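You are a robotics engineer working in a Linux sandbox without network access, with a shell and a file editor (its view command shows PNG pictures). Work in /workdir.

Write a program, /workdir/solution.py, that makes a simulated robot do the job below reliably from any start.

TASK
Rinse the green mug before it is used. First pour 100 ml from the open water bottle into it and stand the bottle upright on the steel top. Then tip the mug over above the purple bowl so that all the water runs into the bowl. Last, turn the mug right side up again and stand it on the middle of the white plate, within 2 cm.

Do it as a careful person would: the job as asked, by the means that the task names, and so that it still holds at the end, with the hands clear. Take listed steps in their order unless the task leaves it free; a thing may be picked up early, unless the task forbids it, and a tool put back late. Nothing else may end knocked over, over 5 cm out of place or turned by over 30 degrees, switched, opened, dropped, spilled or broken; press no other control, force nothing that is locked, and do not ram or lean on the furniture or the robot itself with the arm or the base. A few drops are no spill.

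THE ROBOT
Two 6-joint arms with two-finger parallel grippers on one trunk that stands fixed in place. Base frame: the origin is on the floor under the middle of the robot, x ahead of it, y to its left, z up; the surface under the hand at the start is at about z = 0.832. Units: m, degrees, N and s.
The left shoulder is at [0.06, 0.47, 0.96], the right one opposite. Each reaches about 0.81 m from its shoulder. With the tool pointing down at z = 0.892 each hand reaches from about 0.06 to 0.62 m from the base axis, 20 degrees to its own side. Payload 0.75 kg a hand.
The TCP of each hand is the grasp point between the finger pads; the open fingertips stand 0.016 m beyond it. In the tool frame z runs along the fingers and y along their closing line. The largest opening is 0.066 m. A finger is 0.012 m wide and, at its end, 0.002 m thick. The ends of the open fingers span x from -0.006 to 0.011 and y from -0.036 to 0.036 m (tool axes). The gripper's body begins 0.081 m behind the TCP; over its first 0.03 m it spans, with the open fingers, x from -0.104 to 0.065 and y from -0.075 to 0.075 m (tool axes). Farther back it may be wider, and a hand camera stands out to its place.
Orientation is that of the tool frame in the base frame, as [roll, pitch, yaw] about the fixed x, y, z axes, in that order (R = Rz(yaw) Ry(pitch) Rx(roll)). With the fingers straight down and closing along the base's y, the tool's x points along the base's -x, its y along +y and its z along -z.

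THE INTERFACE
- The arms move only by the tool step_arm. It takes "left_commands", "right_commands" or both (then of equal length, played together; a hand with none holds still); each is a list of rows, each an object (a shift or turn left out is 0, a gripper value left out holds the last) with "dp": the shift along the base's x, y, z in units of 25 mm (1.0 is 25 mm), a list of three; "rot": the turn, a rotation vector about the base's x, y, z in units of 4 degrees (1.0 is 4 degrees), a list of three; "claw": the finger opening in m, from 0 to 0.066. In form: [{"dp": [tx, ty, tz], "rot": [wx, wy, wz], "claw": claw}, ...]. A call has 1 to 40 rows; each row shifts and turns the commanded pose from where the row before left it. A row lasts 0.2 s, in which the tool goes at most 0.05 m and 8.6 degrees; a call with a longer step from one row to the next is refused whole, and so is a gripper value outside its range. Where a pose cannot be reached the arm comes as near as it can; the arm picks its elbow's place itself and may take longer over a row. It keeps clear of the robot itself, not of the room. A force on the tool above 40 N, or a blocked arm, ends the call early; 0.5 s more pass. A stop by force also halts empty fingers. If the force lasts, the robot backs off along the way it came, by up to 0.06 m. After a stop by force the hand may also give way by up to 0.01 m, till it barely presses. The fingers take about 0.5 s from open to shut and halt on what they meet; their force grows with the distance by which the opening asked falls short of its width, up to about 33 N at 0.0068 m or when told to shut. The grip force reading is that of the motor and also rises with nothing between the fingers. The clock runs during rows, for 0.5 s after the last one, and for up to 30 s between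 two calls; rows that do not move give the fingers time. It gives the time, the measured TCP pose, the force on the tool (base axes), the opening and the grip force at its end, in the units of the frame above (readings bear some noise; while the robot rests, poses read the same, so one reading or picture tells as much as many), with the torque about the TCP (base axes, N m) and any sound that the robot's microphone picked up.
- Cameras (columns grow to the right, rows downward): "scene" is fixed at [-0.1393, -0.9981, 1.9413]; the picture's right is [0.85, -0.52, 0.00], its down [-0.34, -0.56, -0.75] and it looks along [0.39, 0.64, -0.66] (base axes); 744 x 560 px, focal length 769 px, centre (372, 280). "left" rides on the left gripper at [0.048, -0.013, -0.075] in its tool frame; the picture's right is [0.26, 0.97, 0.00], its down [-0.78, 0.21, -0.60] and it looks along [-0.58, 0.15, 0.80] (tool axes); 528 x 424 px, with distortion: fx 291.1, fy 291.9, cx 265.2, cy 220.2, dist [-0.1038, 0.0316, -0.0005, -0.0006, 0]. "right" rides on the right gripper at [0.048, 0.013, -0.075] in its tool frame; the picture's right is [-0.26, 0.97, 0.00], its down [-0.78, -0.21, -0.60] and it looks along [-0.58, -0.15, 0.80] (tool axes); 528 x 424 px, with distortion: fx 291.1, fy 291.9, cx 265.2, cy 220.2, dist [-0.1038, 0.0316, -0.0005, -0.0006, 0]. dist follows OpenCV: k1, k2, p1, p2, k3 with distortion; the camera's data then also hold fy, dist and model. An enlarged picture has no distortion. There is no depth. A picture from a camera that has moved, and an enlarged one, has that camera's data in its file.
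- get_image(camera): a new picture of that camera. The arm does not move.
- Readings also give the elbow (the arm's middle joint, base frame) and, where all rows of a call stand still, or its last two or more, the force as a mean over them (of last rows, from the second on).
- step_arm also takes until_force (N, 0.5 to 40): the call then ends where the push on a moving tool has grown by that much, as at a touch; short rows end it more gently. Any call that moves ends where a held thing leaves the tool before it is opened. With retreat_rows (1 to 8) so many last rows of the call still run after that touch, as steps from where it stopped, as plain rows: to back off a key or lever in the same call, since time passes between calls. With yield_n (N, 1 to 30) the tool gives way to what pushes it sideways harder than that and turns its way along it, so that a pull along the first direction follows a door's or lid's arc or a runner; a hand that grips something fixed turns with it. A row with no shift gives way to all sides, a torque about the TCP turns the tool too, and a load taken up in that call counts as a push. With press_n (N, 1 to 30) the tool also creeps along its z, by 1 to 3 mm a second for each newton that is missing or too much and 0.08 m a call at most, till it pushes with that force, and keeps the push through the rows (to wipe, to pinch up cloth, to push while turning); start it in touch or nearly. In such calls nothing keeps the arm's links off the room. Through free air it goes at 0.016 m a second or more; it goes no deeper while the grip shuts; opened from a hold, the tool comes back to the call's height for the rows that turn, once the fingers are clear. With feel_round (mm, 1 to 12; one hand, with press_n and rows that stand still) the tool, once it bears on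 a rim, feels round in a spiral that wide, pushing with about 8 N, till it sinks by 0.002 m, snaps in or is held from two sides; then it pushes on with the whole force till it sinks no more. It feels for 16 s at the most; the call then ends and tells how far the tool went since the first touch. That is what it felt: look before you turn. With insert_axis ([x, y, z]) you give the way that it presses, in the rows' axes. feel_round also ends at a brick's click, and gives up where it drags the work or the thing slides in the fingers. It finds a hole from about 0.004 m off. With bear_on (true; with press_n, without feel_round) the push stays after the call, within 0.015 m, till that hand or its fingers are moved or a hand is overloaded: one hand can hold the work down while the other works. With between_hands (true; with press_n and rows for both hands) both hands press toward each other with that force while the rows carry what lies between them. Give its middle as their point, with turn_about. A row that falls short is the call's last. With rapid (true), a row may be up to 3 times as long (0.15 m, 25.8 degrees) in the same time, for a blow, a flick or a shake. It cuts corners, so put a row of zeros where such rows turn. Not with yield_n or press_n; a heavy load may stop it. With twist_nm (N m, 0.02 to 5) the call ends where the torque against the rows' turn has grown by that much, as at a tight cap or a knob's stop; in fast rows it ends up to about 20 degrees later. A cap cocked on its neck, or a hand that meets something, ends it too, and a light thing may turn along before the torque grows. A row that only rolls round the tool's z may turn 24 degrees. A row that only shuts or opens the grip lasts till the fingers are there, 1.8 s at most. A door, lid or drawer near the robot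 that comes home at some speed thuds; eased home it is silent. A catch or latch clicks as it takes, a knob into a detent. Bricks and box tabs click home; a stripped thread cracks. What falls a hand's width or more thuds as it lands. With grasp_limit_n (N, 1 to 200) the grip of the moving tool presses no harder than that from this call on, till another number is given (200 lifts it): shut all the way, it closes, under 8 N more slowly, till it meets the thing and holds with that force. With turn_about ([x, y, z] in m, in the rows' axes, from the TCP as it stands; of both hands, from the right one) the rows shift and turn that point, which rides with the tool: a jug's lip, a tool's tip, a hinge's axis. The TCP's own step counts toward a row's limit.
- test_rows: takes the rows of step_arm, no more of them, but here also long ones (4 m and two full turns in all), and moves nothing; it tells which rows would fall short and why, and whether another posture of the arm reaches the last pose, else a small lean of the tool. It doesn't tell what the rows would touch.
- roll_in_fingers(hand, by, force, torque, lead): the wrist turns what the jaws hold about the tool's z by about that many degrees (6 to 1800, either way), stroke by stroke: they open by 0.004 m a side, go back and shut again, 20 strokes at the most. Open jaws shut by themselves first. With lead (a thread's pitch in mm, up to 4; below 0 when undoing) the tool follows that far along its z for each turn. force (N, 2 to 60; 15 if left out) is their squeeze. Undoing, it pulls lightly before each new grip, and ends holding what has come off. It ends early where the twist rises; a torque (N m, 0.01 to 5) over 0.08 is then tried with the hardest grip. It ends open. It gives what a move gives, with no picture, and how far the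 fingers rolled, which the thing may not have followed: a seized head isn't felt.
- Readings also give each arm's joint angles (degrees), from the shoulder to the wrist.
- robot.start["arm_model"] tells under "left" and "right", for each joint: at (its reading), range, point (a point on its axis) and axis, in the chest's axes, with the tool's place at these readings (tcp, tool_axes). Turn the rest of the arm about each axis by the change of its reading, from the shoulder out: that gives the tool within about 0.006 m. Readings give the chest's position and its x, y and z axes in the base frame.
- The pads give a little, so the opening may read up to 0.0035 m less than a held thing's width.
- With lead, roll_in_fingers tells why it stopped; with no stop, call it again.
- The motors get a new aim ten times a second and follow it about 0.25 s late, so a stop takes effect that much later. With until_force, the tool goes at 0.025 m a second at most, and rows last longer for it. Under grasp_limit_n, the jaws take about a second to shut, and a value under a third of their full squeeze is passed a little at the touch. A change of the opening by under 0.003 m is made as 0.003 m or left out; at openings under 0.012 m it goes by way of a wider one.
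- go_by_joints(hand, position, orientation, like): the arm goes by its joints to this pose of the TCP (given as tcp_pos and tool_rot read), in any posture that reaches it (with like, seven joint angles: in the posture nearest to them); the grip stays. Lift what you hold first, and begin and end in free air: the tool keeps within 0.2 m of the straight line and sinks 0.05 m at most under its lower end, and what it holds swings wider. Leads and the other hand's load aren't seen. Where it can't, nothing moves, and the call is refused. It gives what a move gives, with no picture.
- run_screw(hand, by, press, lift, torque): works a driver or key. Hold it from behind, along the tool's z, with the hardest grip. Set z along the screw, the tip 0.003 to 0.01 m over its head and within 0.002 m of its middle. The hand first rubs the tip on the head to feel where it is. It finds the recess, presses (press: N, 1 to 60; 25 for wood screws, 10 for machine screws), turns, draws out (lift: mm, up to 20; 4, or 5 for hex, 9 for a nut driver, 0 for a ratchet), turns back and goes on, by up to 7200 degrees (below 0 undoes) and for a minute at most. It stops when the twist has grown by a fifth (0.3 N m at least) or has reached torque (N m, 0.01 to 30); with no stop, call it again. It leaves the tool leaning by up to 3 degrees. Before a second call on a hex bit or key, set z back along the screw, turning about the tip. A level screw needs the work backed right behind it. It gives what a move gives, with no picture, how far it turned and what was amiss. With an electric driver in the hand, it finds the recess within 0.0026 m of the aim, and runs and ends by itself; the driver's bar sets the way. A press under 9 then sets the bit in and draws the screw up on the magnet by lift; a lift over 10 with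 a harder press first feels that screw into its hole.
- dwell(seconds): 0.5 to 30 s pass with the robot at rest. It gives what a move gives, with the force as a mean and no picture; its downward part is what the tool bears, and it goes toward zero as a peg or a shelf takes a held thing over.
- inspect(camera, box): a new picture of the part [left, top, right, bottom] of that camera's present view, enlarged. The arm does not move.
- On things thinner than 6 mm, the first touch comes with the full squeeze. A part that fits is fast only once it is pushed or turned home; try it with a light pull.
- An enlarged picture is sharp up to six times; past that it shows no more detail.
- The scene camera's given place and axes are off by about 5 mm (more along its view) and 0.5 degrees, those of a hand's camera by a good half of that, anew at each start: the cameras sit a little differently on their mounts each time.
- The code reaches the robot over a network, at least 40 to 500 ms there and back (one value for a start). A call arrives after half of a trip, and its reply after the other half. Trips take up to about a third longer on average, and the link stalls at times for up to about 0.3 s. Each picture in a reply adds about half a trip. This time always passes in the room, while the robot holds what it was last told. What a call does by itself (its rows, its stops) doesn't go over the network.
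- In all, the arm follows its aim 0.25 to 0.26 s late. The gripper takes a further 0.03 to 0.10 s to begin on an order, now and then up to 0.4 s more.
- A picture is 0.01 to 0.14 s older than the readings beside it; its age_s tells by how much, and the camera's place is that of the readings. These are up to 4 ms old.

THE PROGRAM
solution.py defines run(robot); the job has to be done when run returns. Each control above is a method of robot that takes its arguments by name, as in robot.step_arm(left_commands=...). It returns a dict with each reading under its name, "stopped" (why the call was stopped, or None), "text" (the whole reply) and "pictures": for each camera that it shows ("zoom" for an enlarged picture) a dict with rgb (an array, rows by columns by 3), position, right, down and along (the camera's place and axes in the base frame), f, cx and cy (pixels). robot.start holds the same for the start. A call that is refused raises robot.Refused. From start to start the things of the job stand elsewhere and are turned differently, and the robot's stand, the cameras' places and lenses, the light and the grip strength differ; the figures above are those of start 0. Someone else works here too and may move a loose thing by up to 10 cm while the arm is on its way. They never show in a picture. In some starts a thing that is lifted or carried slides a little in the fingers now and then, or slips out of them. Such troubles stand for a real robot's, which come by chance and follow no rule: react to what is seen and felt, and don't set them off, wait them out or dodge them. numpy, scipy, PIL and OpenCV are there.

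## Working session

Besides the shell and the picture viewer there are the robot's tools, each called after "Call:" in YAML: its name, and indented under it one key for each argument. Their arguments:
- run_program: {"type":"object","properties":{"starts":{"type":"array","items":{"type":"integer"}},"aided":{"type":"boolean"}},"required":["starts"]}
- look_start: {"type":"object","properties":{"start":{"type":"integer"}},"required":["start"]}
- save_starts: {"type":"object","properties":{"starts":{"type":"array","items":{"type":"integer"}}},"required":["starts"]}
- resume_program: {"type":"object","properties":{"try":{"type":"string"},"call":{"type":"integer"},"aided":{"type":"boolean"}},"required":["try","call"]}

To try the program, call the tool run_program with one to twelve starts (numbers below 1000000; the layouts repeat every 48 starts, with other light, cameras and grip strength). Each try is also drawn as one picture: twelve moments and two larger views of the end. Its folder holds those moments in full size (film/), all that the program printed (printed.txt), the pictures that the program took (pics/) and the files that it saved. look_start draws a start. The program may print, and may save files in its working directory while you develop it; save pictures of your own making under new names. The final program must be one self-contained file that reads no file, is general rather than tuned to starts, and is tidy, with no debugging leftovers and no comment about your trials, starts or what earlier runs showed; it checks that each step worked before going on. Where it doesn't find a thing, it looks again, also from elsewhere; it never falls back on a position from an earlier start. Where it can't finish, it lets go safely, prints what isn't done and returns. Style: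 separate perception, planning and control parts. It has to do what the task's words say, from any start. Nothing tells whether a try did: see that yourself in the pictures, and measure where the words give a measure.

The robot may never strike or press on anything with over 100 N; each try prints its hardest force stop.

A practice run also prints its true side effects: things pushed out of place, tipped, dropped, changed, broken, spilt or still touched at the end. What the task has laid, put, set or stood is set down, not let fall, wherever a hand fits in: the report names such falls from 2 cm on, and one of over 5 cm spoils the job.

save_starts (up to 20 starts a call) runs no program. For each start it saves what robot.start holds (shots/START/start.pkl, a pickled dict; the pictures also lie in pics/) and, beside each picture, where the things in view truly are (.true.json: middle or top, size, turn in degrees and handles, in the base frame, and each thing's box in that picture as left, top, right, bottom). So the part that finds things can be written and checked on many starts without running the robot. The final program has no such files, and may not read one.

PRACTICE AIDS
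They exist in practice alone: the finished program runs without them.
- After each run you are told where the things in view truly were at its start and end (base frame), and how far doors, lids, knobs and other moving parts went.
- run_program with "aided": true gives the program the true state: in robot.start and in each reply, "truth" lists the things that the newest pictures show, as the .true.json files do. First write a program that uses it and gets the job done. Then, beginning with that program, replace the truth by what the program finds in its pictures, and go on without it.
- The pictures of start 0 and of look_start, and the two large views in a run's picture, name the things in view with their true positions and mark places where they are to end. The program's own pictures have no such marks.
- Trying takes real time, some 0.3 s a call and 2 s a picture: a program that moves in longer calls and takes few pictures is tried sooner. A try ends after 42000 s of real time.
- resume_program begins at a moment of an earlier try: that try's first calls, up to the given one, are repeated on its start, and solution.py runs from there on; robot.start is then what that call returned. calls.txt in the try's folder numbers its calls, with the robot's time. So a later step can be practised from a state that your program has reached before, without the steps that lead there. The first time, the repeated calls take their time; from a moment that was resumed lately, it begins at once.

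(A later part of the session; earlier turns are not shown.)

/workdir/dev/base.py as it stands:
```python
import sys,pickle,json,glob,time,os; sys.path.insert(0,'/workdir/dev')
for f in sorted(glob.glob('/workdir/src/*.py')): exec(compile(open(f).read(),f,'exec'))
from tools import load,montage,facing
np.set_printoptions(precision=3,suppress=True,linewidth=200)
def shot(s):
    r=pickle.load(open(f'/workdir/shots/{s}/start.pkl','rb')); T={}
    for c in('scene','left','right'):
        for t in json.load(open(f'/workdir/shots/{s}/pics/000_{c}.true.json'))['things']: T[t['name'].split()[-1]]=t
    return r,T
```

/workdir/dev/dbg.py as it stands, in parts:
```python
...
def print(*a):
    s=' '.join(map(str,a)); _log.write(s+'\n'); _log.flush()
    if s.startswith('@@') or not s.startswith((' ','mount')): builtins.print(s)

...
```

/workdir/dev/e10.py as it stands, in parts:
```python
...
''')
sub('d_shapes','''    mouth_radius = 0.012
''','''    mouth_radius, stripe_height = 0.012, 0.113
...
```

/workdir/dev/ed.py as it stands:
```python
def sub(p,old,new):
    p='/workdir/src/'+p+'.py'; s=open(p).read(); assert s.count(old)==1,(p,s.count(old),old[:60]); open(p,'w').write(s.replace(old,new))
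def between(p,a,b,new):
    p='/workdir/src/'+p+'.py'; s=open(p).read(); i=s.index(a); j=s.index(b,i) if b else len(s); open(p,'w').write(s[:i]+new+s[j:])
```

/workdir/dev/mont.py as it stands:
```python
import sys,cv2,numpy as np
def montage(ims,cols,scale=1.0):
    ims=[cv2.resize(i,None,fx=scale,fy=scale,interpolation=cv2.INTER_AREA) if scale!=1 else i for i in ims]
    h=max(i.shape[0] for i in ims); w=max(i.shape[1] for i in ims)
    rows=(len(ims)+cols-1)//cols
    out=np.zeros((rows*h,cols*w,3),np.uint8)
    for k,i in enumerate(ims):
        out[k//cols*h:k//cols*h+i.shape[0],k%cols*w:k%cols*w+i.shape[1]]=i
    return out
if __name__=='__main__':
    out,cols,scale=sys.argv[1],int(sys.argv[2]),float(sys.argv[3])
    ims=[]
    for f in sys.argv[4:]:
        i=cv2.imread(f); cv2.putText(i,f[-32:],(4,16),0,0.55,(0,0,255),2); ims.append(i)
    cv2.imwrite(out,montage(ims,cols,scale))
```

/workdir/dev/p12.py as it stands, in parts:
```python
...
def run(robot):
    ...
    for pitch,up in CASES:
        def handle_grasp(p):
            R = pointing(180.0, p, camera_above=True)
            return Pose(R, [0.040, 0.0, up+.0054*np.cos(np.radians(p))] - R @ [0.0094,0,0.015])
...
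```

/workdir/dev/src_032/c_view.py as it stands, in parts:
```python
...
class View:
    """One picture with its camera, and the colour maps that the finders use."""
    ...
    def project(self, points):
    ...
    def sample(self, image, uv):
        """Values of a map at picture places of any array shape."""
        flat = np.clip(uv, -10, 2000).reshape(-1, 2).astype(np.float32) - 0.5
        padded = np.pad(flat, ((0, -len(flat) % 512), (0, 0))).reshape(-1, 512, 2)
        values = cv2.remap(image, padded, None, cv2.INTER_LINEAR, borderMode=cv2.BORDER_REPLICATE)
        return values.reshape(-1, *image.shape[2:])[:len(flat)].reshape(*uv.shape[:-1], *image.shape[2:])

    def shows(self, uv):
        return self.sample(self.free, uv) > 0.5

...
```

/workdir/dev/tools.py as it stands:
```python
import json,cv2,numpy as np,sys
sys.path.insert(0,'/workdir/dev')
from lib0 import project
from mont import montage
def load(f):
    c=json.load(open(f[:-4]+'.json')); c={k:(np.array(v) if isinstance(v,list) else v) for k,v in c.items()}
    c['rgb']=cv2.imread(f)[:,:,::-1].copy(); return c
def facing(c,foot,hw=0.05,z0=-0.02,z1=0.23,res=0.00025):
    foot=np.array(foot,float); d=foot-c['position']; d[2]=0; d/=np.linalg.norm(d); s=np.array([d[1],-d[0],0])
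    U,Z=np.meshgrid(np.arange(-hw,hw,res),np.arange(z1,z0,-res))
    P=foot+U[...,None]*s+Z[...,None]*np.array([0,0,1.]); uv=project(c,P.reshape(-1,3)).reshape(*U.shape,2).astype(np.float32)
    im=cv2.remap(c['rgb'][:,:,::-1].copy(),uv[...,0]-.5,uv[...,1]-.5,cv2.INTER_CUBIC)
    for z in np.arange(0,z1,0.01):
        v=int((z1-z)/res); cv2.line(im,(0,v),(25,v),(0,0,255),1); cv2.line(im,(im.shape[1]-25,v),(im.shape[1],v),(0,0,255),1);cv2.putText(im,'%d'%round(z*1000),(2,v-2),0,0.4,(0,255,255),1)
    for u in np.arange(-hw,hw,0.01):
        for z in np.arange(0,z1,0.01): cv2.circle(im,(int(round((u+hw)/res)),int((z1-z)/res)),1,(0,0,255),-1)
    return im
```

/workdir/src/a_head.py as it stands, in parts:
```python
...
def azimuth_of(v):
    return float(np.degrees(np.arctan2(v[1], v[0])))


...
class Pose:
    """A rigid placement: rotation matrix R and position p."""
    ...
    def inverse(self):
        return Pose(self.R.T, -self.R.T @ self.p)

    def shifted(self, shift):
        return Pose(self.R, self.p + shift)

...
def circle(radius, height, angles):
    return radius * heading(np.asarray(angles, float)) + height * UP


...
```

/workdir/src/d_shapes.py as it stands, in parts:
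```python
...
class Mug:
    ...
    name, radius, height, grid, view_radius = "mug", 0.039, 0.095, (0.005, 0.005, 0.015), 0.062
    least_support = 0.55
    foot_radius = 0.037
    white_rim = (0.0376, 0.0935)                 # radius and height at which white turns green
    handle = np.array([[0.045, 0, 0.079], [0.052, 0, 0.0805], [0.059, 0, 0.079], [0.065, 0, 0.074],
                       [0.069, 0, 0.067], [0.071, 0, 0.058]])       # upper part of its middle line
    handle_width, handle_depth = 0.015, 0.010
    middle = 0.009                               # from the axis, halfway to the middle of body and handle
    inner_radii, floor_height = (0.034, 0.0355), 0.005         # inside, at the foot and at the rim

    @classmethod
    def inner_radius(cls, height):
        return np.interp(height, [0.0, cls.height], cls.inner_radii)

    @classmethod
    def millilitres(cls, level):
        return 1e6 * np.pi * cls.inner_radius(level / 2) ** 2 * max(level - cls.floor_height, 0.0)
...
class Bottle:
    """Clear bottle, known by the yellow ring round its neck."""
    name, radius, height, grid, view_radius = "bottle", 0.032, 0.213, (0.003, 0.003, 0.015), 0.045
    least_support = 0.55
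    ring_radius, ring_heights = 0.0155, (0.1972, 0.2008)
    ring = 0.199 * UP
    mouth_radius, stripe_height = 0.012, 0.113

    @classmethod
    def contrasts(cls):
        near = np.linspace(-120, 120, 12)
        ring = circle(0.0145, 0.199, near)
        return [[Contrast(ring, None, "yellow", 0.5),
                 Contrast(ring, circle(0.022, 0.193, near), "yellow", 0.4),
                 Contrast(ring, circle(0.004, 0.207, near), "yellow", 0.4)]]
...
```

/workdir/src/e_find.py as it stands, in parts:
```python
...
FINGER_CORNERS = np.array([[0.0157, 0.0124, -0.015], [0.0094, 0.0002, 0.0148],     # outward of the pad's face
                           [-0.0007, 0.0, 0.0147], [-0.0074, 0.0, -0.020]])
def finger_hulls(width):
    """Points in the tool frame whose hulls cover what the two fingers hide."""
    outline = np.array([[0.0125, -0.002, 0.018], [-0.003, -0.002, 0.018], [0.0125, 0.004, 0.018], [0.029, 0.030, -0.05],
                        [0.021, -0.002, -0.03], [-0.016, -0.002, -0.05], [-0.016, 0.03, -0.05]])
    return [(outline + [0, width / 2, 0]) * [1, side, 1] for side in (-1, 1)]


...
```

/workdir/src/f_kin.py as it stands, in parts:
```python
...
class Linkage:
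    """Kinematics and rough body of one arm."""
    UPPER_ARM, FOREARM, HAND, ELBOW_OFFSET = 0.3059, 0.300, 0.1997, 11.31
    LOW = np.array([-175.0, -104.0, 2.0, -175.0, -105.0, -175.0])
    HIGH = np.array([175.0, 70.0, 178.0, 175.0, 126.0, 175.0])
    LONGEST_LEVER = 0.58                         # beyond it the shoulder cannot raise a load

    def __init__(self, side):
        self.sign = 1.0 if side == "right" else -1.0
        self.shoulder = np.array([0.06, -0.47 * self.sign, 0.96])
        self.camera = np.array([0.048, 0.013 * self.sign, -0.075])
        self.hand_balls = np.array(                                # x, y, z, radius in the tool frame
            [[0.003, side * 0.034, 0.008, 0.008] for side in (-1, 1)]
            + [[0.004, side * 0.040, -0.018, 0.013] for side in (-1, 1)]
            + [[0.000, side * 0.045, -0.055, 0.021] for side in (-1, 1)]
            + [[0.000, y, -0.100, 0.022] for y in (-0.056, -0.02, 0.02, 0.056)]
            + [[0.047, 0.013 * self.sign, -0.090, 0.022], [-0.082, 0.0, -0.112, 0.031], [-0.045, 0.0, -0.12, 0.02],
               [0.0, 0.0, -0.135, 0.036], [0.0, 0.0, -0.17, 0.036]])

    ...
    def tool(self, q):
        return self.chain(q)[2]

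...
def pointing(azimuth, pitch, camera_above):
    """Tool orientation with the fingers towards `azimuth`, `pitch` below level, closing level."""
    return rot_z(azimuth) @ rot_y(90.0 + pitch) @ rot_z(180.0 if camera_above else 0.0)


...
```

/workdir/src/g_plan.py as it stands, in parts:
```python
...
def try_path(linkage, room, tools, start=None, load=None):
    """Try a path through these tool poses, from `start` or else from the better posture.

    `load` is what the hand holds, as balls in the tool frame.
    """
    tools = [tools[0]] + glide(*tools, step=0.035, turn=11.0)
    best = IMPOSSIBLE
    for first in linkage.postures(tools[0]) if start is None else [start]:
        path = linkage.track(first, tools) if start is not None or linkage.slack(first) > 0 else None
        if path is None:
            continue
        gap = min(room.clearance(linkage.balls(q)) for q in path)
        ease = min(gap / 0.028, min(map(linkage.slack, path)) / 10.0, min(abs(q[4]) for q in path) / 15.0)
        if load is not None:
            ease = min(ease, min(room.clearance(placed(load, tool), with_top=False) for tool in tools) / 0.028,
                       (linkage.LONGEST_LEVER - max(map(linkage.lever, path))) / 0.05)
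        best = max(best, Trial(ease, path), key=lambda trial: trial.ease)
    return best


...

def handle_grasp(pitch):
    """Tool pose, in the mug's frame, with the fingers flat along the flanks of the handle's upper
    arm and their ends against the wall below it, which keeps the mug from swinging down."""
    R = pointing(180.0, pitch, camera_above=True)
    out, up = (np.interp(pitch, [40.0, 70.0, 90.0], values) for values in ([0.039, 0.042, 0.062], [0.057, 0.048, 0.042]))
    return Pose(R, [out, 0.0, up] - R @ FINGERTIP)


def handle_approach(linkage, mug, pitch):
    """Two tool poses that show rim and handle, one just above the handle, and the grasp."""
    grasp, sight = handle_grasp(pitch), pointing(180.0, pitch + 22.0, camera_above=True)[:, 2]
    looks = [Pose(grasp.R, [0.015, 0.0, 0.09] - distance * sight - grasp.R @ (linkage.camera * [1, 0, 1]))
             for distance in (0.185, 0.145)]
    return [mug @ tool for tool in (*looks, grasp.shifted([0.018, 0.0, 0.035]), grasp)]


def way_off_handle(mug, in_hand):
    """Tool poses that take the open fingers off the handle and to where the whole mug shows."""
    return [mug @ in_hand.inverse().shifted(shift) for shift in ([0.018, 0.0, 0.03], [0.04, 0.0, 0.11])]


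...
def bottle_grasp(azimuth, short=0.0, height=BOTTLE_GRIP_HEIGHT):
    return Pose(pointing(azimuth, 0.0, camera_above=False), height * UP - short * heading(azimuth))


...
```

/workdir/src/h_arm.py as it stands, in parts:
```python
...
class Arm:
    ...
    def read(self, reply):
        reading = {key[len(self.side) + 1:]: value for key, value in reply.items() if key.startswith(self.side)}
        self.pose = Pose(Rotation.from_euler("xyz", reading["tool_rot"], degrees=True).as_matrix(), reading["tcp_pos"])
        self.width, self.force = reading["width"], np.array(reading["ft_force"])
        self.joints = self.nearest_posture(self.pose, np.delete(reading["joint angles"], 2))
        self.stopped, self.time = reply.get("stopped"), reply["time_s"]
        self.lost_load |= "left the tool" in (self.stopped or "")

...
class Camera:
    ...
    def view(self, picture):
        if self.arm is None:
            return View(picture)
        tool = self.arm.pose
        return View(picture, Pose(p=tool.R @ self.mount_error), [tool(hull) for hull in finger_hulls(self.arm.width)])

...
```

View /tmp/m110.jpg

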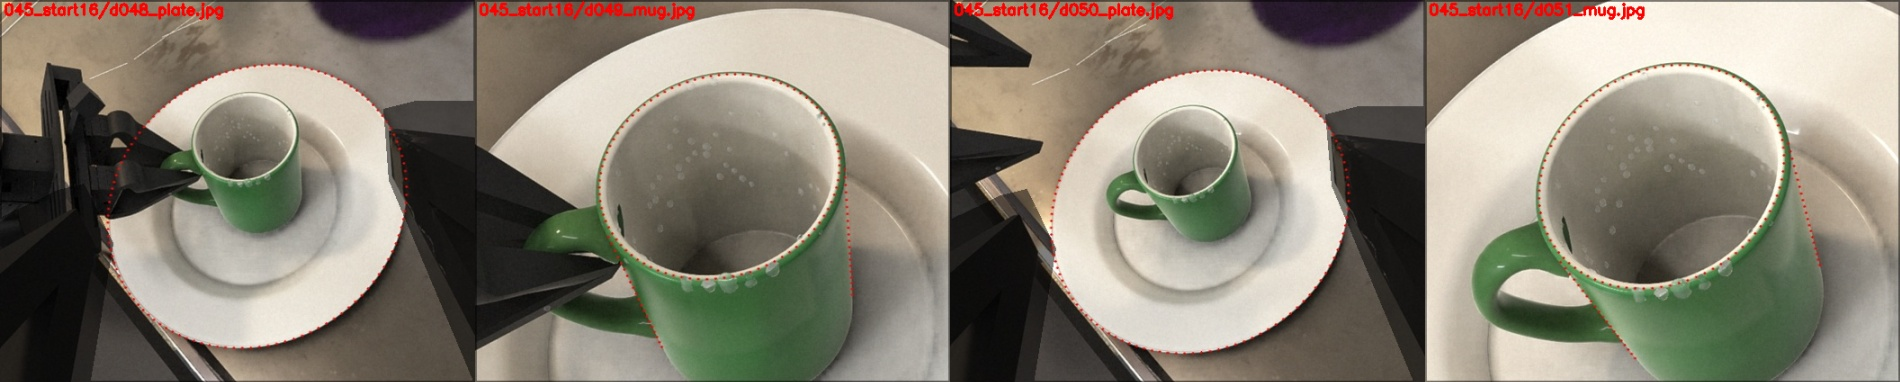

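```bash
cd /workdir/runs; for d in 044_start3 045_start15 045_start16 045_start17 045_start18; do echo $d $(ls $d/pics/*right.png | sed 's/.*\///;s/_right.png//' | tr '\n' ' '); grep stripe $d/log.txt | awk '{printf "%.4f/%s ", $2, substr($3,1,6)}'; echo; done; ls 041_start13 042_start13 043_start3 | head -30 | tr '\n' ' '
```

```text
044_start3 000 071 073 078 080 102 104 129 130 132 133 138 140 143 144 149 151 154 156 185 186 188 190 220 221 223 225 291 292 294 295 300 302 304 305 314 377
0.1130/0.0644 0.1130/None 0.1130/None 0.1130/None 0.1130/None 0.1130/None 0.1130/None 0.1130/None 0.1130/None 0.1130/None 0.1130/None 0.1130/None 0.0635/0.0634 0.0635/None 0.0635/None 0.0635/None 0.0635/None 
045_start15 000 040 042 047 050 068 070 096 098 104 107 116 183 185 188 240 242 422 424 494 542 589
0.0695/0.0704 0.0695/0.0654 0.0695/None 0.0695/None 0.0695/None 0.0695/0.0654 0.0695/None 
045_start16 000 077 079 085 087 097 100 103 166 168 171 237 239 245 247 264 266 270 272
0.1130/None 0.1130/0.1034 0.1130/None 0.1130/None 0.1130/0.1029 0.1130/None 0.1130/0.1034 0.1130/0.1009 0.1130/None 
045_start17 000 006 085 087 094 096 103 105 108 137 173 175 181 183 192 195 199 202 205 208 211 214 265 267 269 315 317 335 337 353 355 359 361
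0.1130/0.0829 0.1130/0.0819 0.1130/0.0824 0.1130/0.0824 0.1130/0.0779 0.1130/0.0774 0.1130/None 0.1130/None 0.1130/None 0.1130/None 0.1130/None 0.1130/None 0.1130/None 0.1130/None 0.1130/None 0.1130/None 0.1130/None 0.1130/None 0.1130/None 0.1130/None 
045_start18 000 042 044 048 051 067 069 096 098 104 107 117 143 174 184 186 189 259 261 277 279 284 286
0.0680/0.0684 0.0680/0.0684 0.0680/None 0.0680/0.0679 0.0680/None 0.0680/None 0.0680/None 0.0680/0.0674 0.0680/0.0674 
041_start13: log.txt printed.txt solution.py  042_start13: calls.txt film film.png log.txt printed.txt solution.py  043_start3: calls.txt d001_bottle.jpg d002_mug.jpg d003_plate.jpg d004_bowl.jpg film film.png log.txt pics printed.txt solution.py 
```

```bash
cd /workdir/runs; python3 ../dev/mont.py /tmp/m111.jpg 5 0.7 044_start3/pics/{129,130,132,133,138}_right.png 045_start17/pics/{094,096,103,105,108}_right.png 045_start16/pics/{097,100,103,166}_right.png 045_start18/pics/107_right.png
```

```text
(no output)
```

View /tmp/m111.jpg

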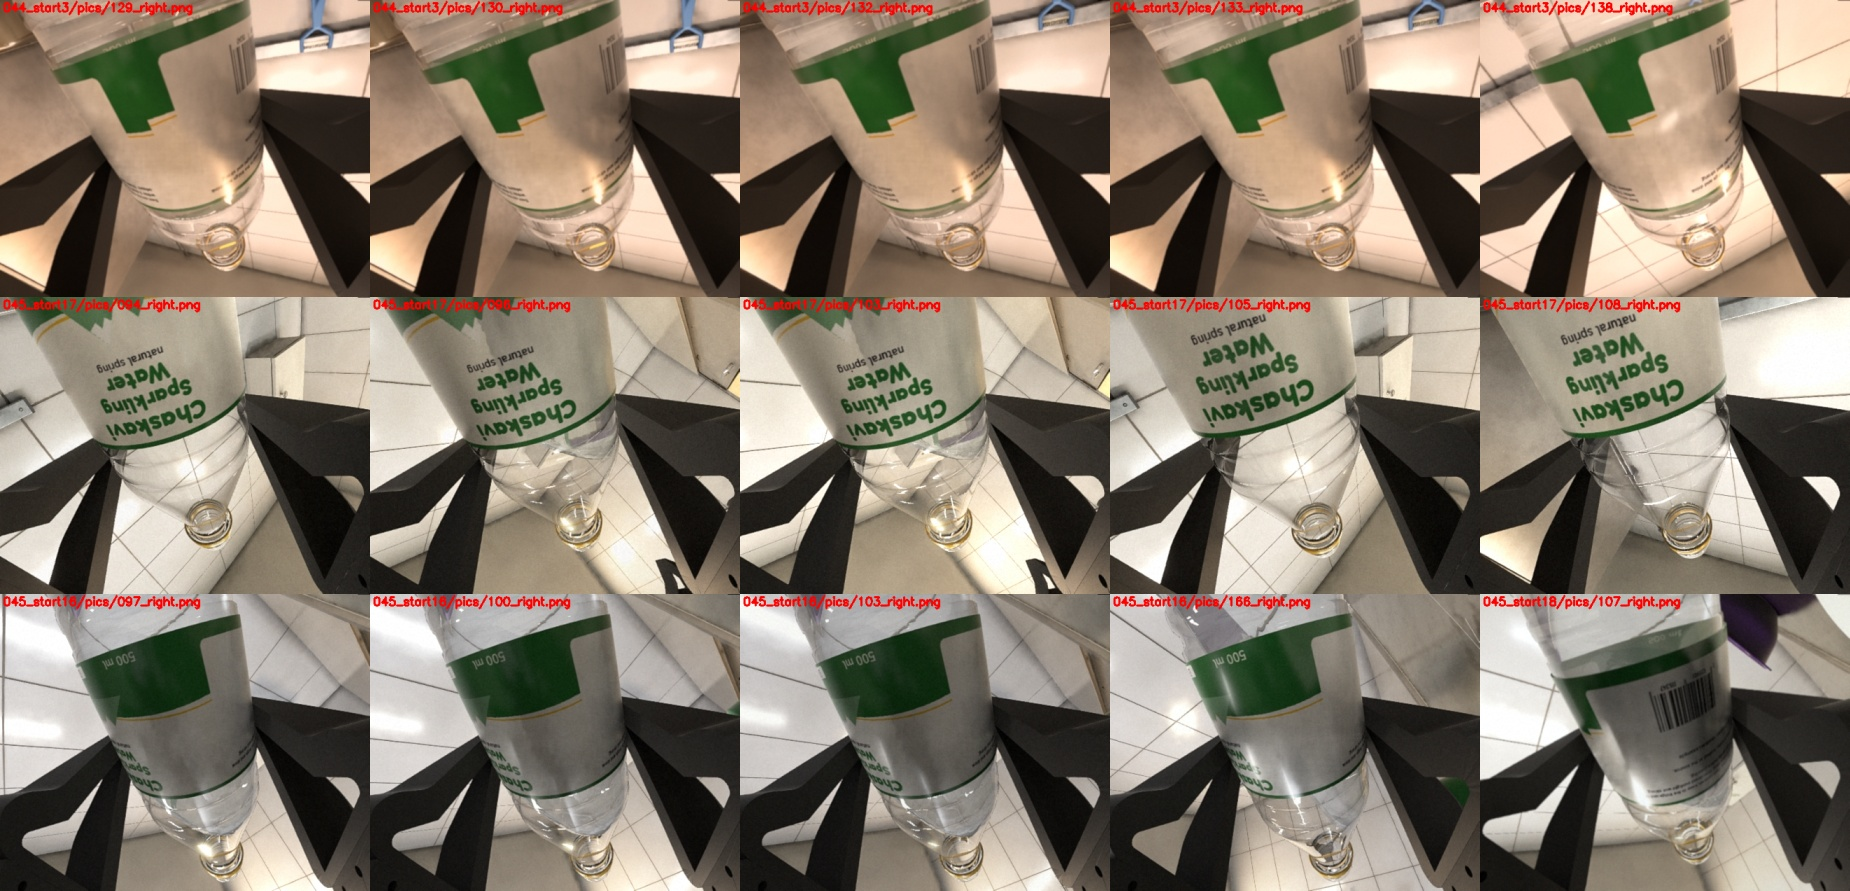

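```bash
cd /workdir; cp -r src dev/src_045; python3 - <<'EOF'
import sys; sys.path.insert(0,'dev')
from ed import *
import inspect,ed; print(inspect.getsource(ed))
EOF
cat runs/045_start17/pics/087_right.json | head -c 600
```

```text
def sub(p,old,new):
    p='/workdir/src/'+p+'.py'; s=open(p).read(); assert s.count(old)==1,(p,s.count(old),old[:60]); open(p,'w').write(s.replace(old,new))
def between(p,a,b,new):
    p='/workdir/src/'+p+'.py'; s=open(p).read(); i=s.index(a); j=s.index(b,i) if b else len(s); open(p,'w').write(s[:i]+new+s[j:])

{"position": [0.2862, -0.2513, 0.9477], "right": [0.437, 0.866, 0.243], "down": [-0.6138, 0.0896, 0.7843], "along": [0.6575, -0.492, 0.5708], "f": 291.1, "cx": 265.2, "cy": 220.2, "fy": 291.9, "dist": [-0.1038, 0.0316, -0.0005, -0.0006, 0], "model": "radial", "age_s": 0.025}
```

```bash
cd /workdir; python3 - <<'EOF'
import sys; sys.path.insert(0,'dev')
from ed import *
between('e_find','def stripe_height','class WaterGauge','''LABEL_HEIGHTS = np.arange(0.040, 0.122, 0.0005)


def label_pattern(view, bottle):
    """The level edges of the green print on a bottle at this pose, unrolled; a row for each height."""
    near = azimuth_of(bottle.inverse()(view.camera.p)) + np.linspace(-48.0, 48.0, 64)
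    uv = view.project(bottle(np.stack([circle(Bottle.radius, height, near) for height in LABEL_HEIGHTS])))
    edges = np.gradient(cv2.GaussianBlur(view.sample(view.green, uv), (0, 0), 1.5), axis=0) * view.shows(uv)
    return np.tanh(edges / 0.03)


def label_drop(first, now):
    """How far the pattern `now` lies below the pattern `first`; or None if they do not match."""
    def match(rows):
        a, b = (first[rows:], now[:len(now) - rows]) if rows >= 0 else (first[:rows], now[-rows:])
        return np.sum(a * b) / (np.linalg.norm(a) * np.linalg.norm(b) + 1e-6)

    best = max(range(-8, 90), key=match)
    print("  label", best / 2, round(match(best), 2), round(max(match(k) for k in range(-8, 90) if abs(k - best) > 6), 2))  #DBG
    return best * (LABEL_HEIGHTS[1] - LABEL_HEIGHTS[0]) if match(best) > 0.35 else None


''')
EOF
cat > dev/t9.py <<'EOF'
exec(open('/workdir/dev/base.py').read())
r,T=shot(0); tool=Pose(Rotation.from_euler('xyz',r['right_tool_rot'],degrees=True).as_matrix(),r['right_tcp_pos'])
B=bottle_grasp(0.).inverse()
def pat(f):
    p=dict(r['pictures']['right']); p['rgb']=cv2.imread(f)[:,:,::-1]
    return label_pattern(View(p,tool.inverse(),finger_hulls(.058)),B)
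ims=[]
for d,ns in [('044_start3','129 130 132 133 138 140 143 144 149 151 154'),('044_start3','291 292 294 295 300 305 314 377'),('045_start15','096 098 104 107 116 183 185 188'),('045_start16','077 079 085 087 097 100 103 166 168 171'),('045_start17','085 087 094 096 103 105 108'),('045_start17','173 175 181 183 192 195 199 202 205 208 211 214 265 267 269'),('045_start18','096 098 104 107 117 143 174 184 186 189')]:
    P=[pat(f'/workdir/runs/{d}/pics/{n}_right.png') for n in ns.split()]; o=[]
    print=lambda *a: o.append('%g(%.2f/%.2f)'%a[1:])
    for p in P[1:]: label_drop(P[0],p)
    del print; print(d,*o); ims.append(np.hstack([P[0],P[1],P[-1]]))
cv2.imwrite('/tmp/m112.png',cv2.resize(np.hstack(ims)*127+128,None,fx=1.4,fy=2))
EOF
python3 dev/t9.py
```

```text
044_start3 0(1.00/0.09) 0(0.99/0.09) 0(0.99/0.08) 0(0.96/0.08) 0(0.97/0.08) 0.5(0.84/0.10) 0.5(0.84/0.10) 0.5(0.84/0.10) 0.5(0.87/0.11) 0.5(0.88/0.11)
044_start3 0(1.00/0.05) 0(0.99/0.05) 0(0.99/0.06) 0(0.96/0.05) 0.5(0.80/0.09) 0.5(0.81/0.10) 0.5(0.82/0.16)
045_start15 0(0.99/0.10) 3.5(0.73/0.12) 3.5(0.69/0.12) 3.5(0.70/0.13) 3.5(0.74/0.11) 3.5(0.74/0.12) 7.5(0.79/0.13)
045_start16 5(0.40/0.28) 5(0.42/0.26) 5(0.40/0.23) 5(0.41/0.23) 5(0.42/0.24) 5(0.41/0.25) 5(0.39/0.24) 7.5(0.45/0.25) 7.5(0.41/0.27)
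045_start17 31(0.54/0.28) 31(0.54/0.28) 31(0.54/0.28) 31(0.54/0.28) 36(0.48/0.41) 36(0.48/0.41)
045_start17 0(0.98/0.27) 0(0.94/0.27) 0.5(0.86/0.23) 2.5(0.40/0.21) 2.5(0.40/0.22) 2.5(0.41/0.21) 2.5(0.43/0.21) 2.5(0.44/0.21) 2.5(0.43/0.23) 2(0.41/0.24) 2(0.42/0.25) 2(0.40/0.23) 2(0.40/0.23) 2(0.41/0.23)
045_start18 0(0.99/0.61) 0(0.96/0.60) 0(0.92/0.64) 0(0.92/0.63) 0(0.90/0.65) 0(0.89/0.64) 0(0.89/0.63) 0(0.95/0.59) 0(0.97/0.59)[ WARN:0@1.349] global loadsave.cpp:1063 imwrite_ Unsupported depth image for selected encoder is fallbacked to CV_8U.
```

```bash
cd /workdir; python3 - <<'EOF'
import sys; sys.path.insert(0,'dev')
from ed import *
between('e_find','def label_drop','class WaterGauge','''def label_drop(first, now):
    """How far the pattern `now` lies below the pattern `first`; or None if they do not match."""
    def correlation(a, b):
        return cv2.matchTemplate(np.pad(a, ((8, 90), (8, 8))).astype(np.float32), b.astype(np.float32), cv2.TM_CCORR)

    ones = np.ones_like(first)
    match = correlation(first, now) / np.sqrt(np.maximum(correlation(first ** 2, ones) * correlation(ones, now ** 2), 1.0))
    row = np.argmax(match.max(axis=1))
    print("  label", (row - 8) / 2, round(float(match.max()), 2), round(float(match[abs(np.arange(99) - row) > 6].max()), 2))  #DBG
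    return (row - 8) * (LABEL_HEIGHTS[1] - LABEL_HEIGHTS[0]) if match.max() > 0.35 else None


''')
sub('d_shapes','mouth_radius, stripe_height = 0.012, 0.113','mouth_radius = 0.012')
sub('d_shapes','(0.034, 0.0355), 0.005         #','(0.034, 0.0355), 0.0065        #')
sub('f_kin','''    LONGEST_LEVER = 0.58                         # beyond it the shoulder cannot raise a load
''','')
sub('f_kin','''        self.camera = np.array([0.048, 0.013 * self.sign, -0.075])
''','''        self.camera = np.array([0.048, 0.013 * self.sign, -0.075])
        self.longest_lever = 0.58 if side == "right" else 0.605    # at which the shoulder raises bottle or mug
''')
sub('g_plan','linkage.LONGEST_LEVER','linkage.longest_lever')
between('g_plan','def handle_grasp','def way_off_handle','''def handle_grasp(pitch):
    """Tool pose, in the mug's frame, with the fingers flat on the flanks of the handle's upper arm
    and their ends against the wall below it. The steeper they are, the better that braces the mug."""
    R = pointing(180.0, pitch, camera_above=True)
    out, up = (np.interp(pitch, [45.0, 55.0, 70.0, 90.0], values)
               for values in ([0.038, 0.0378, 0.0378, 0.0565], [0.054, 0.049, 0.049, 0.042]))
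    return Pose(R, [out, 0.0, up] - R @ FINGER_CORNERS[1])


def handle_approach(linkage, mug, pitch):
    """Two tool poses that show rim and handle, one above the handle, and one just short of the grasp."""
    grasp, sight = handle_grasp(pitch), pointing(180.0, pitch + 22.0, camera_above=True)[:, 2]
    looks = [Pose(grasp.R, [0.015, 0.0, 0.09] - distance * sight - grasp.R @ (linkage.camera * [1, 0, 1]))
             for distance in (0.185, 0.145)]
    return [mug @ tool for tool in (*looks, grasp.shifted([0.018, 0.0, 0.035]), grasp.shifted([0.003, 0.0, 0.0]))]


''')
EOF
python3 dev/t9.py 2>/dev/null; cat dev/t3.py
```

```text
044_start3 0(1.00/0.10) 0(0.99/0.10) 0(0.99/0.10) 0(0.96/0.09) 0(0.97/0.09) 0.5(0.85/0.11) 0.5(0.85/0.11) 0.5(0.85/0.11) 0.5(0.87/0.12) 0.5(0.89/0.12)
044_start3 0(1.00/0.05) 0(0.99/0.06) 0(0.99/0.06) 0(0.96/0.06) 0.5(0.81/0.10) 0.5(0.81/0.11) 0.5(0.83/0.17)
045_start15 0(0.99/0.25) 3.5(0.74/0.12) 3.5(0.70/0.14) 3.5(0.71/0.14) 3.5(0.75/0.12) 3.5(0.74/0.13) 7.5(0.81/0.13)
045_start16 5(0.41/0.28) 5(0.42/0.26) 5(0.43/0.24) 5(0.45/0.23) 5(0.46/0.24) 5(0.44/0.25) 5(0.39/0.25) 7.5(0.45/0.25) 7.5(0.41/0.28)
045_start17 31(0.55/0.33) 31(0.55/0.33) 31(0.54/0.33) 31(0.54/0.34) 36(0.48/0.46) 36(0.48/0.47)
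045_start17 0(0.98/0.28) 0(0.94/0.29) 0.5(0.87/0.23) 2.5(0.40/0.25) 2.5(0.40/0.26) 2.5(0.41/0.25) 2.5(0.44/0.25) 2.5(0.44/0.25) 2.5(0.43/0.25) 2(0.43/0.26) 2(0.43/0.27) 2(0.41/0.25) 2(0.42/0.25) 2(0.42/0.24)
045_start18 0(0.99/0.67) 0(0.96/0.65) 0(0.92/0.66) 0(0.92/0.67) 0(0.91/0.69) 0(0.90/0.69) 0(0.89/0.69) 0(0.95/0.66) 0(0.97/0.68)
exec(open('/workdir/dev/base.py').read())
import builtins
L=Linkage('left');R=Linkage('right'); log=[]
def fg(o,w):
    n=[0]
    def cnt():
        for x in o: n[0]+=1; yield x
    best=(-1,None)
    for x in cnt():
        best=max(best,x,key=lambda p:p[0])
        if best[0]>=.95: break
    log.append('%s %.2f/%d'%(w,best[0],n[0])); return best[1]
def things_of(s):
    r,T=shot(s); th={Mug:standing(np.array(T['mug']['centre'])+[0,.019,0],-90),Bowl:standing(T['bowl']['centre']),Plate:standing(T['plate']['centre']),Bottle:standing(T['bottle']['centre'])}
    if 'lid' in T: th[Lid]=standing(T['lid']['centre'])
    return th
if __name__=='__main__':
  for s in eval(sys.argv[1]):
    t=time.time(); th=things_of(s); HOME=np.array([60.1,24.5,33,0,123,60.1]); room=Room(th,R.balls(HOME)); log.clear()
    g=fg(filling_options(L,R,room),'place')
    if g is None: print(s,log); continue
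    mv=fg(mug_move_options(L,room,th[Mug],g),'move'); th[Mug]=g; room=Room(th,R.balls(HOME))
    w=fg(watch_options(L,room),'watch'); b=fg(bottle_options(R,Room(th,L.balls(w))),'bot'); p=fg(pour_options(R,Room(th,L.balls(w))),'pour'); ri=fg(rinse_options(L,room,g),'rinse')
    print(s,g.p,round(level_distance(g.p,R.shoulder),2),round(level_distance(g.p,th[Plate].p)-.172,3),mv and mv[1:],b and round(b[1]),ri and ri[1],*[l for l in log if float(l.split()[1].split('/')[0])<.95],'%.0fs'%(time.time()-t))
```

```bash
cd /workdir; ls; wc -l src/*.py; ls dev; ls -d 0* | tail -20
```

```text
dev
pics
runs
shots
solution.py
src
start0
  119 src/a_head.py
  160 src/c_view.py
  153 src/d_shapes.py
  204 src/e_find.py
  186 src/f_kin.py
  312 src/g_plan.py
  198 src/h_arm.py
  114 src/i_work.py
  296 src/j_hands.py
  143 src/k_pour.py
   87 src/l_job.py
 1972 total
base.py
build.py
dbg.py
e1.py
e10.py
e2.py
e3.py
e4.py
e5.py
e6.py
e7.py
e8.py
e9.py
ed.py
lib0.py
lint.py
m1.png
m1.py
m2.png
m2.py
m3.py
mont.py
p1.py
p10.py
p11.py
p12.py
p2.py
p3.py
p4.py
p5.py
p6.py
p7.py
p8.py
p9.py
pours.sh
res.py
src_025
src_032
src_045
summ.py
t1.py
t2.py
t3.py
t4.py
t5.py
t6.py
t7.py
t9.py
tools.pyls: cannot access '0*': No such file or directory
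```

```bash
cd /workdir; cat src/j_hands.py
```

```text
# ======================================================================================
# Control: handling the mug and the bottle
# ======================================================================================

class Hand:
    """An arm that takes one thing, carries it and sets it down."""
    shape = way_off = HELD_WIDTHS = SQUEEZE = None
    HOVER = 0.04                                 # height from which a load is felt down

    def __init__(self, work, arm):
        self.work, self.arm, self.camera, self.linkage = work, arm, arm.camera, arm.linkage
        self.in_hand = None                      # pose of the held thing in the tool frame
        self.as_gripped = None                   # the same when it was gripped
        self.taken_from = None                   # the thing's pose when it was gripped
        self.trail = []                          # poses through which it was carried since
        self.way_out = []                        # tool poses that lead from here to free air

    def room(self):
        return self.work.room(self.arm)

    def close_in(self, seen, approach, sight, tolerances):
        """Go through the tool poses `approach(seen)`, looking and aiming anew at each of them."""
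        for stage, tolerance in enumerate(tolerances):
            for attempt in range(4):
                if stage or attempt:
                    tools = approach(seen)
                    self.way_out = tools[max(stage - 1, 0)::-1]
                    self.arm.move(tools[stage], step=0.012)
                    self.arm.settle(tools[stage], within=0.6 * tolerance)
                now = sight(seen, stage)
                if now is None or now.gap(seen)[0] > (0.03 if stage else 0.06):
                    raise Lost(f"the {self.shape.name} is not where it was")
                seen = now
                print("  stage", stage, "off", (approach(seen)[stage].p - self.arm.pose.p) * 1e3, round(self.arm.pose.gap(approach(seen)[stage])[1], 1))  #DBG
                if self.arm.pose.gap(approach(seen)[stage])[0] < tolerance:
                    break
        return seen

    def grip(self, seen):
        in_hand = self.arm.pose.inverse() @ seen
        self.arm.grip(0.0, self.SQUEEZE)
        print("  gripped", self.arm.width)  #DBG
        self.in_hand, self.as_gripped, self.taken_from, self.trail = in_hand, in_hand, seen, []
        track(self, "grip")  #DBG
        self.check_hold()

    def holds(self):
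        return self.in_hand and not self.arm.lost_load and self.HELD_WIDTHS[0] < self.arm.width < self.HELD_WIDTHS[1]

    def check_hold(self):
        if not self.holds():
            raise Lost(f"the {self.shape.name} is not in the fingers")

    def measure_hold(self):
        """See how the load sits in the fingers now. Gives how far it has slid since the last look."""
        self.check_hold()
        before, self.in_hand = self.in_hand, self.seen_hold() or self.in_hand
        return self.slide_since(before)

    def slide_since(self, in_hand):
        return self.in_hand.inverse().gap(in_hand.inverse())[0]

    def check_seat(self, most_slide):
        print("    slide", self.shape.name, round(self.slide_since(self.as_gripped) * 1e3, 1))  #DBG
        if self.slide_since(self.as_gripped) > most_slide:
            raise Lost(f"the {self.shape.name} has slid too far in the fingers")

    def lift(self, height):
        self.carry(self.arm.pose.shifted(height * UP), step=0.008)
        self.measure_hold()

    def carry(self, *tools, **pace):
        self.trail += [tool @ self.in_hand for tool in tools]
        self.arm.move(*tools, **pace)
        track(self, "carry")  #DBG
        self.check_hold()

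    def put_back(self):
        """Retrace the trail and stand the load where it was taken, or beside what has been moved there."""
        work, shape, arm = self.work, self.shape, self.arm
        work.refresh(Plate, Bowl)
        shift = vacant_shift(self.room().without(shape), work.things[shape].p, shape.radius)
        remoteness = [np.dot(pose.gap(arm.pose @ self.in_hand), [1.0, 0.002]) for pose in self.trail]
        for leg in self.trail[int(np.argmin(remoteness)):0:-1], [self.trail[0].shifted(shift)]:
            self.measure_hold()
            if leg:
                arm.move(*(pose @ self.in_hand.inverse() for pose in leg))
        self.measure_hold()
        self.lower(self.taken_from.shifted(shift) @ self.in_hand.inverse())
        work.things[shape], self.taken_from, self.trail = work.things[shape].shifted(shift), self.taken_from.shifted(shift), []
        self.let_go()

    def lower(self, tool):
        """Bring the load down onto its support, which it should meet with the tool at this pose."""
        self.arm.move(tool.shifted(self.HOVER * UP), step=0.01)
        track(self, "hover")  #DBG
        if not self.arm.lower_to_touch(tool):
            raise Trouble(f"the {self.shape.name} met no support")
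        track(self, "down")  #DBG

    def let_go(self):
        """Open the fingers and take them out into free air."""
        way = self.way_off(self.arm.pose @ self.in_hand, self.in_hand) if self.in_hand else self.way_out
        self.arm.grip(Arm.OPEN)
        self.in_hand, self.way_out = None, []
        self.arm.retreat(way)


class MugHand(Hand):
    shape, HELD_WIDTHS, SQUEEZE = Mug, (0.005, 0.02), 200.0
    way_off = staticmethod(way_off_handle)
    error = np.zeros(3)                          # of the arm's readings, as last found at the mug

    def sight(self, expected, stage):
        """The mug's pose, handle and all. From the later stages only a part of it shows."""
        if stage < 2:
            body = self.camera.sight_near(Mug, expected, 0.035 if stage else 0.07)
            view = body and self.camera.look_closely(body(0.08 * UP), 0.085)
            guess, leeway = body and handle_yaw(view, body), (0.003, 1.0)
        else:
            view, guess, leeway = self.camera.look_closely(expected(0.08 * UP), 0.085), expected, (0.005, 1.5)
        if guess is None:
            return None
        fit = refine(view, Mug, guess, *leeway, with_handle=True)
        print("  handle", fit.value.p, round(fit.value.yaw, 1), to_rotvec(fit.value.R @ rot_z(-fit.value.yaw)).round(1), round(fit.support, 2), (fit.spread * [1e3, 1e3, 1e3, 1, 1, 1]).round(1))  #DBG
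        print("    end", stage, end_offset(view, fit.value))  #DBG
        draw(view, Mug.edges(view, fit.value) + Mug.handle_edges(view, fit.value), "handle")  #DBG
        return fit.value if fit.support > 0.45 else None

    def find_handle(self):
        """Look down on the mug to learn how it is turned."""
        mug = self.work.things[Mug]
        options = gaze_options(self.linkage, self.room(), mug(0.09 * UP), 76.0, 0.27, (35.0, 60.0, 20.0, -35.0), 9.0)
        self.work.go_to(self.arm, first_good(options, "look at the mug"))
        seen = self.sight(mug, 0)
        if seen is None:
            raise Lost("the mug or its handle does not show")
        self.work.things[Mug] = standing(mug.p, seen.yaw, mug.p[2])

    def take(self, posture, pitch):
        """Grip the mug by its handle."""
        mug = self.work.things[Mug]

        def sight(expected, stage):
            seen = self.sight(expected, stage)
            return seen if seen and abs(wrap(seen.yaw - mug.yaw)) < 25.0 else None

        self.work.go_to(self.arm, posture)
        seen = self.close_in(mug, lambda pose: handle_approach(self.linkage, pose, pitch), sight, (0.06, 0.012, 0.006, 0.0035))
        self.error = np.clip(seen.p - mug.p, -0.02, 0.02)
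        self.grip(seen)

    def seen_hold(self):
        view = self.camera.look_closely(self.arm.pose(self.in_hand(0.07 * UP)), 0.085)
        view.hidden = ()                         # the handle lies in front of the fingers
        return held_mug(view, self.arm.pose, self.in_hand)

    def place_of(self, shape, resting_at=None):
        """Where the middle of this thing's foot is in the arm's readings, judged from the held mug."""
        self.measure_hold()
        mug = self.arm.pose @ self.in_hand
        guess = mug.shifted(-self.error)
        return mug.p - self.work.mug_from(shape, Pose(guess.R, [*guess.p[:2], resting_at or guess.p[2]]))

    def relocate(self):
        """Take the mug from above and stand it where it can be filled and taken up again."""
        things = self.work.things
        goal = first_good(filling_options(self.linkage, self.work.right.linkage, self.room()), "place the mug for filling")
        posture, pitch, lift = first_good(mug_move_options(self.linkage, self.room(), things[Mug], goal), "move the mug")
        print("@@ relocate", goal.p, pitch, lift)  #DBG
        on_plate, plate = goal.p[2] > TOP_Z, things[Plate]
        self.take(posture, pitch)
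        self.lift(lift)
        self.work.refresh(Plate, Bowl)
        if on_plate:
            self.work.watch(Plate)
        if level_distance(things[Plate].p, plate.p) > 0.02 or not on_plate and self.room().without(Mug).vacancy(goal.p) < 0.065:
            raise Lost("the place for filling has changed")
        target = Pose(rot_z(goal.yaw - self.taken_from.yaw) @ self.taken_from.R, goal.p + self.error)
        self.carry(target.shifted(lift * UP) @ self.in_hand.inverse())
        if on_plate:
            self.lower_onto_plate(goal.shifted(-plate.p))
        else:
            self.measure_hold()
            self.lower(target @ self.in_hand.inverse())
            things[Mug] = goal
        self.let_go()
        print("@@ stood", brief(truth_of(self.arm.robot, camera="left").get("mug")), round(goal.yaw))  #DBG

    def empty(self):
        """Take the mug, turn it over above the bowl until it has drained, and turn it back."""
        arm, things = self.arm, self.work.things
        self.work.refresh(Mug, Bowl)
        if best_ease(rinse_options(self.linkage, self.room(), things[Mug]), 0.3) < 0.3:
            self.relocate()
        self.take(*first_good(rinse_options(self.linkage, self.room(), things[Mug]), "take the mug"))
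        self.lift(0.04)
        self.work.refresh(Bowl)
        bowl = things[Bowl].shifted(self.error)
        for attempt in range(5):
            options = tip_options(self.linkage, self.room().having(Bowl, bowl), [arm.pose], self.in_hand, arm.joints)
            _, way, tipping = first_good(options, "tip the mug over the bowl")
            arrived = attempt and arm.pose.gap(way[-1])[0] < 0.05
            self.carry(*way, step=0.015)
            if arrived:
                break
            print("  bowl", bowl.p)  #DBG
            bowl = Pose(p=self.place_of(Bowl))
            print("  bowl", bowl.p)  #DBG
        else:
            raise Lost("the bowl or the mug does not stay in its place")
        self.measure_hold()
        self.check_seat(0.012)
        self.carry(*tipping[1:5], turn=5.0)
        self.carry(*tipping[5:], turn=2.5)
        arm.rest(3.0)
        tipped = arm.pose
        print("@@ tipped", round((tipped @ self.in_hand).tilt), tip_error(self, bowl))  #DBG
        self.carry(*tipping[::-1])
        self.measure_hold()
        if (tipped @ self.in_hand).tilt < 110.0:
            raise Trouble("the mug did not turn far enough")

    def stand_on_plate(self):
        """Bring the mug over the plate, stand it on the middle and let go."""
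        arm, things = self.arm, self.work.things
        if self.in_hand is None:
            self.take(*first_good(mug_take_options(self.linkage, self.room(), things[Mug]), "take the mug"))
            self.lift(0.06)
        self.work.refresh(Plate)
        self.work.watch(Plate)
        well = things[Plate](Plate.well_height * UP) + self.error
        way, yaw = first_good(set_down_options(self.linkage, self.room(), arm.joints, self.in_hand, well, 0.06), "reach the plate")
        self.carry(*way)
        self.lower_onto_plate(standing(-Mug.middle * heading(yaw), yaw, Plate.well_height))
        self.let_go()

    def lower_onto_plate(self, spot):
        """Aim and lower the mug until it is seen to stand at this pose from the plate's foot."""
        arm, things, touching = self.arm, self.work.things, False
        for attempt in range(8):
            goal = spot.shifted(self.place_of(Plate, TOP_Z + Plate.well_height if touching else None))
            mug, tool = arm.pose @ self.in_hand, goal @ self.in_hand.inverse()
            miss = level_distance(mug.p, goal.p)
            print("  over plate", ((mug.p - goal.p) * 1e3).round(1))  #DBG
            if touching and miss < 0.004 + 0.0006 * attempt:
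                break
            hover = tool.shifted(self.HOVER * UP)
            self.carry(arm.pose.shifted(max(hover.p[2] - arm.pose.p[2], 0.0) * UP), hover, step=0.012)
            arm.settle(hover)
            touching = miss < 0.012
            if touching:
                self.lower(tool)
        else:
            raise Trouble("the mug does not come to its place on the plate")
        things[Mug] = spot.shifted(things[Plate].p)


class BottleHand(Hand):
    shape, HELD_WIDTHS, SQUEEZE = Bottle, (0.05, 0.0645), 11.0
    way_off = staticmethod(way_off_bottle)
    stripe = None                                # height at which the label's stripe showed on gripping

    def sight(self, expected, stage):
        view = self.camera.look_closely(expected(Bottle.ring), 0.04 if stage else 0.085)
        return bottle_from_aside(view, expected, 0.03 if stage else 0.07)

    def take(self):
        """Centre the open fingers over the neck, slide them down the shoulder, grip and lift."""
        posture, azimuth = first_good(bottle_options(self.linkage, self.room()), "take the bottle")
        self.work.go_to(self.arm, posture)
        seen = self.close_in(self.work.things[Bottle], lambda pose: bottle_approach(pose, azimuth), self.sight, (0.06, 0.012, 0.0025))
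        tools = bottle_approach(seen, azimuth)
        self.way_out = tools[-2::-1]
        self.arm.move(tools[-1], step=0.008)
        self.arm.settle(tools[-1], within=0.003, tries=2)
        self.grip(standing(seen.p, azimuth, seen.p[2]))
        self.stripe = stripe_height(self.camera.look(), self.arm.pose @ self.in_hand) or Bottle.stripe_height
        self.lift(BOTTLE_LIFT)

    def seen_hold(self):
        stripe = stripe_height(self.camera.look(), self.arm.pose @ self.as_gripped)
        print("  stripe", self.stripe, stripe)  #DBG
        return stripe and self.as_gripped @ Pose(p=min(stripe - self.stripe, 0.003) * UP)

    def stand(self):
        """Stand the bottle on the top and see that it is upright. One that fell there is taken again."""
        if self.trail:
            if self.in_hand is None:
                self.take()
            self.put_back()
            if self.sight(Pose(p=self.taken_from.p), 0) is None:
                raise Lost("the bottle does not show upright")
        self.work.go_home(self.arm)
```

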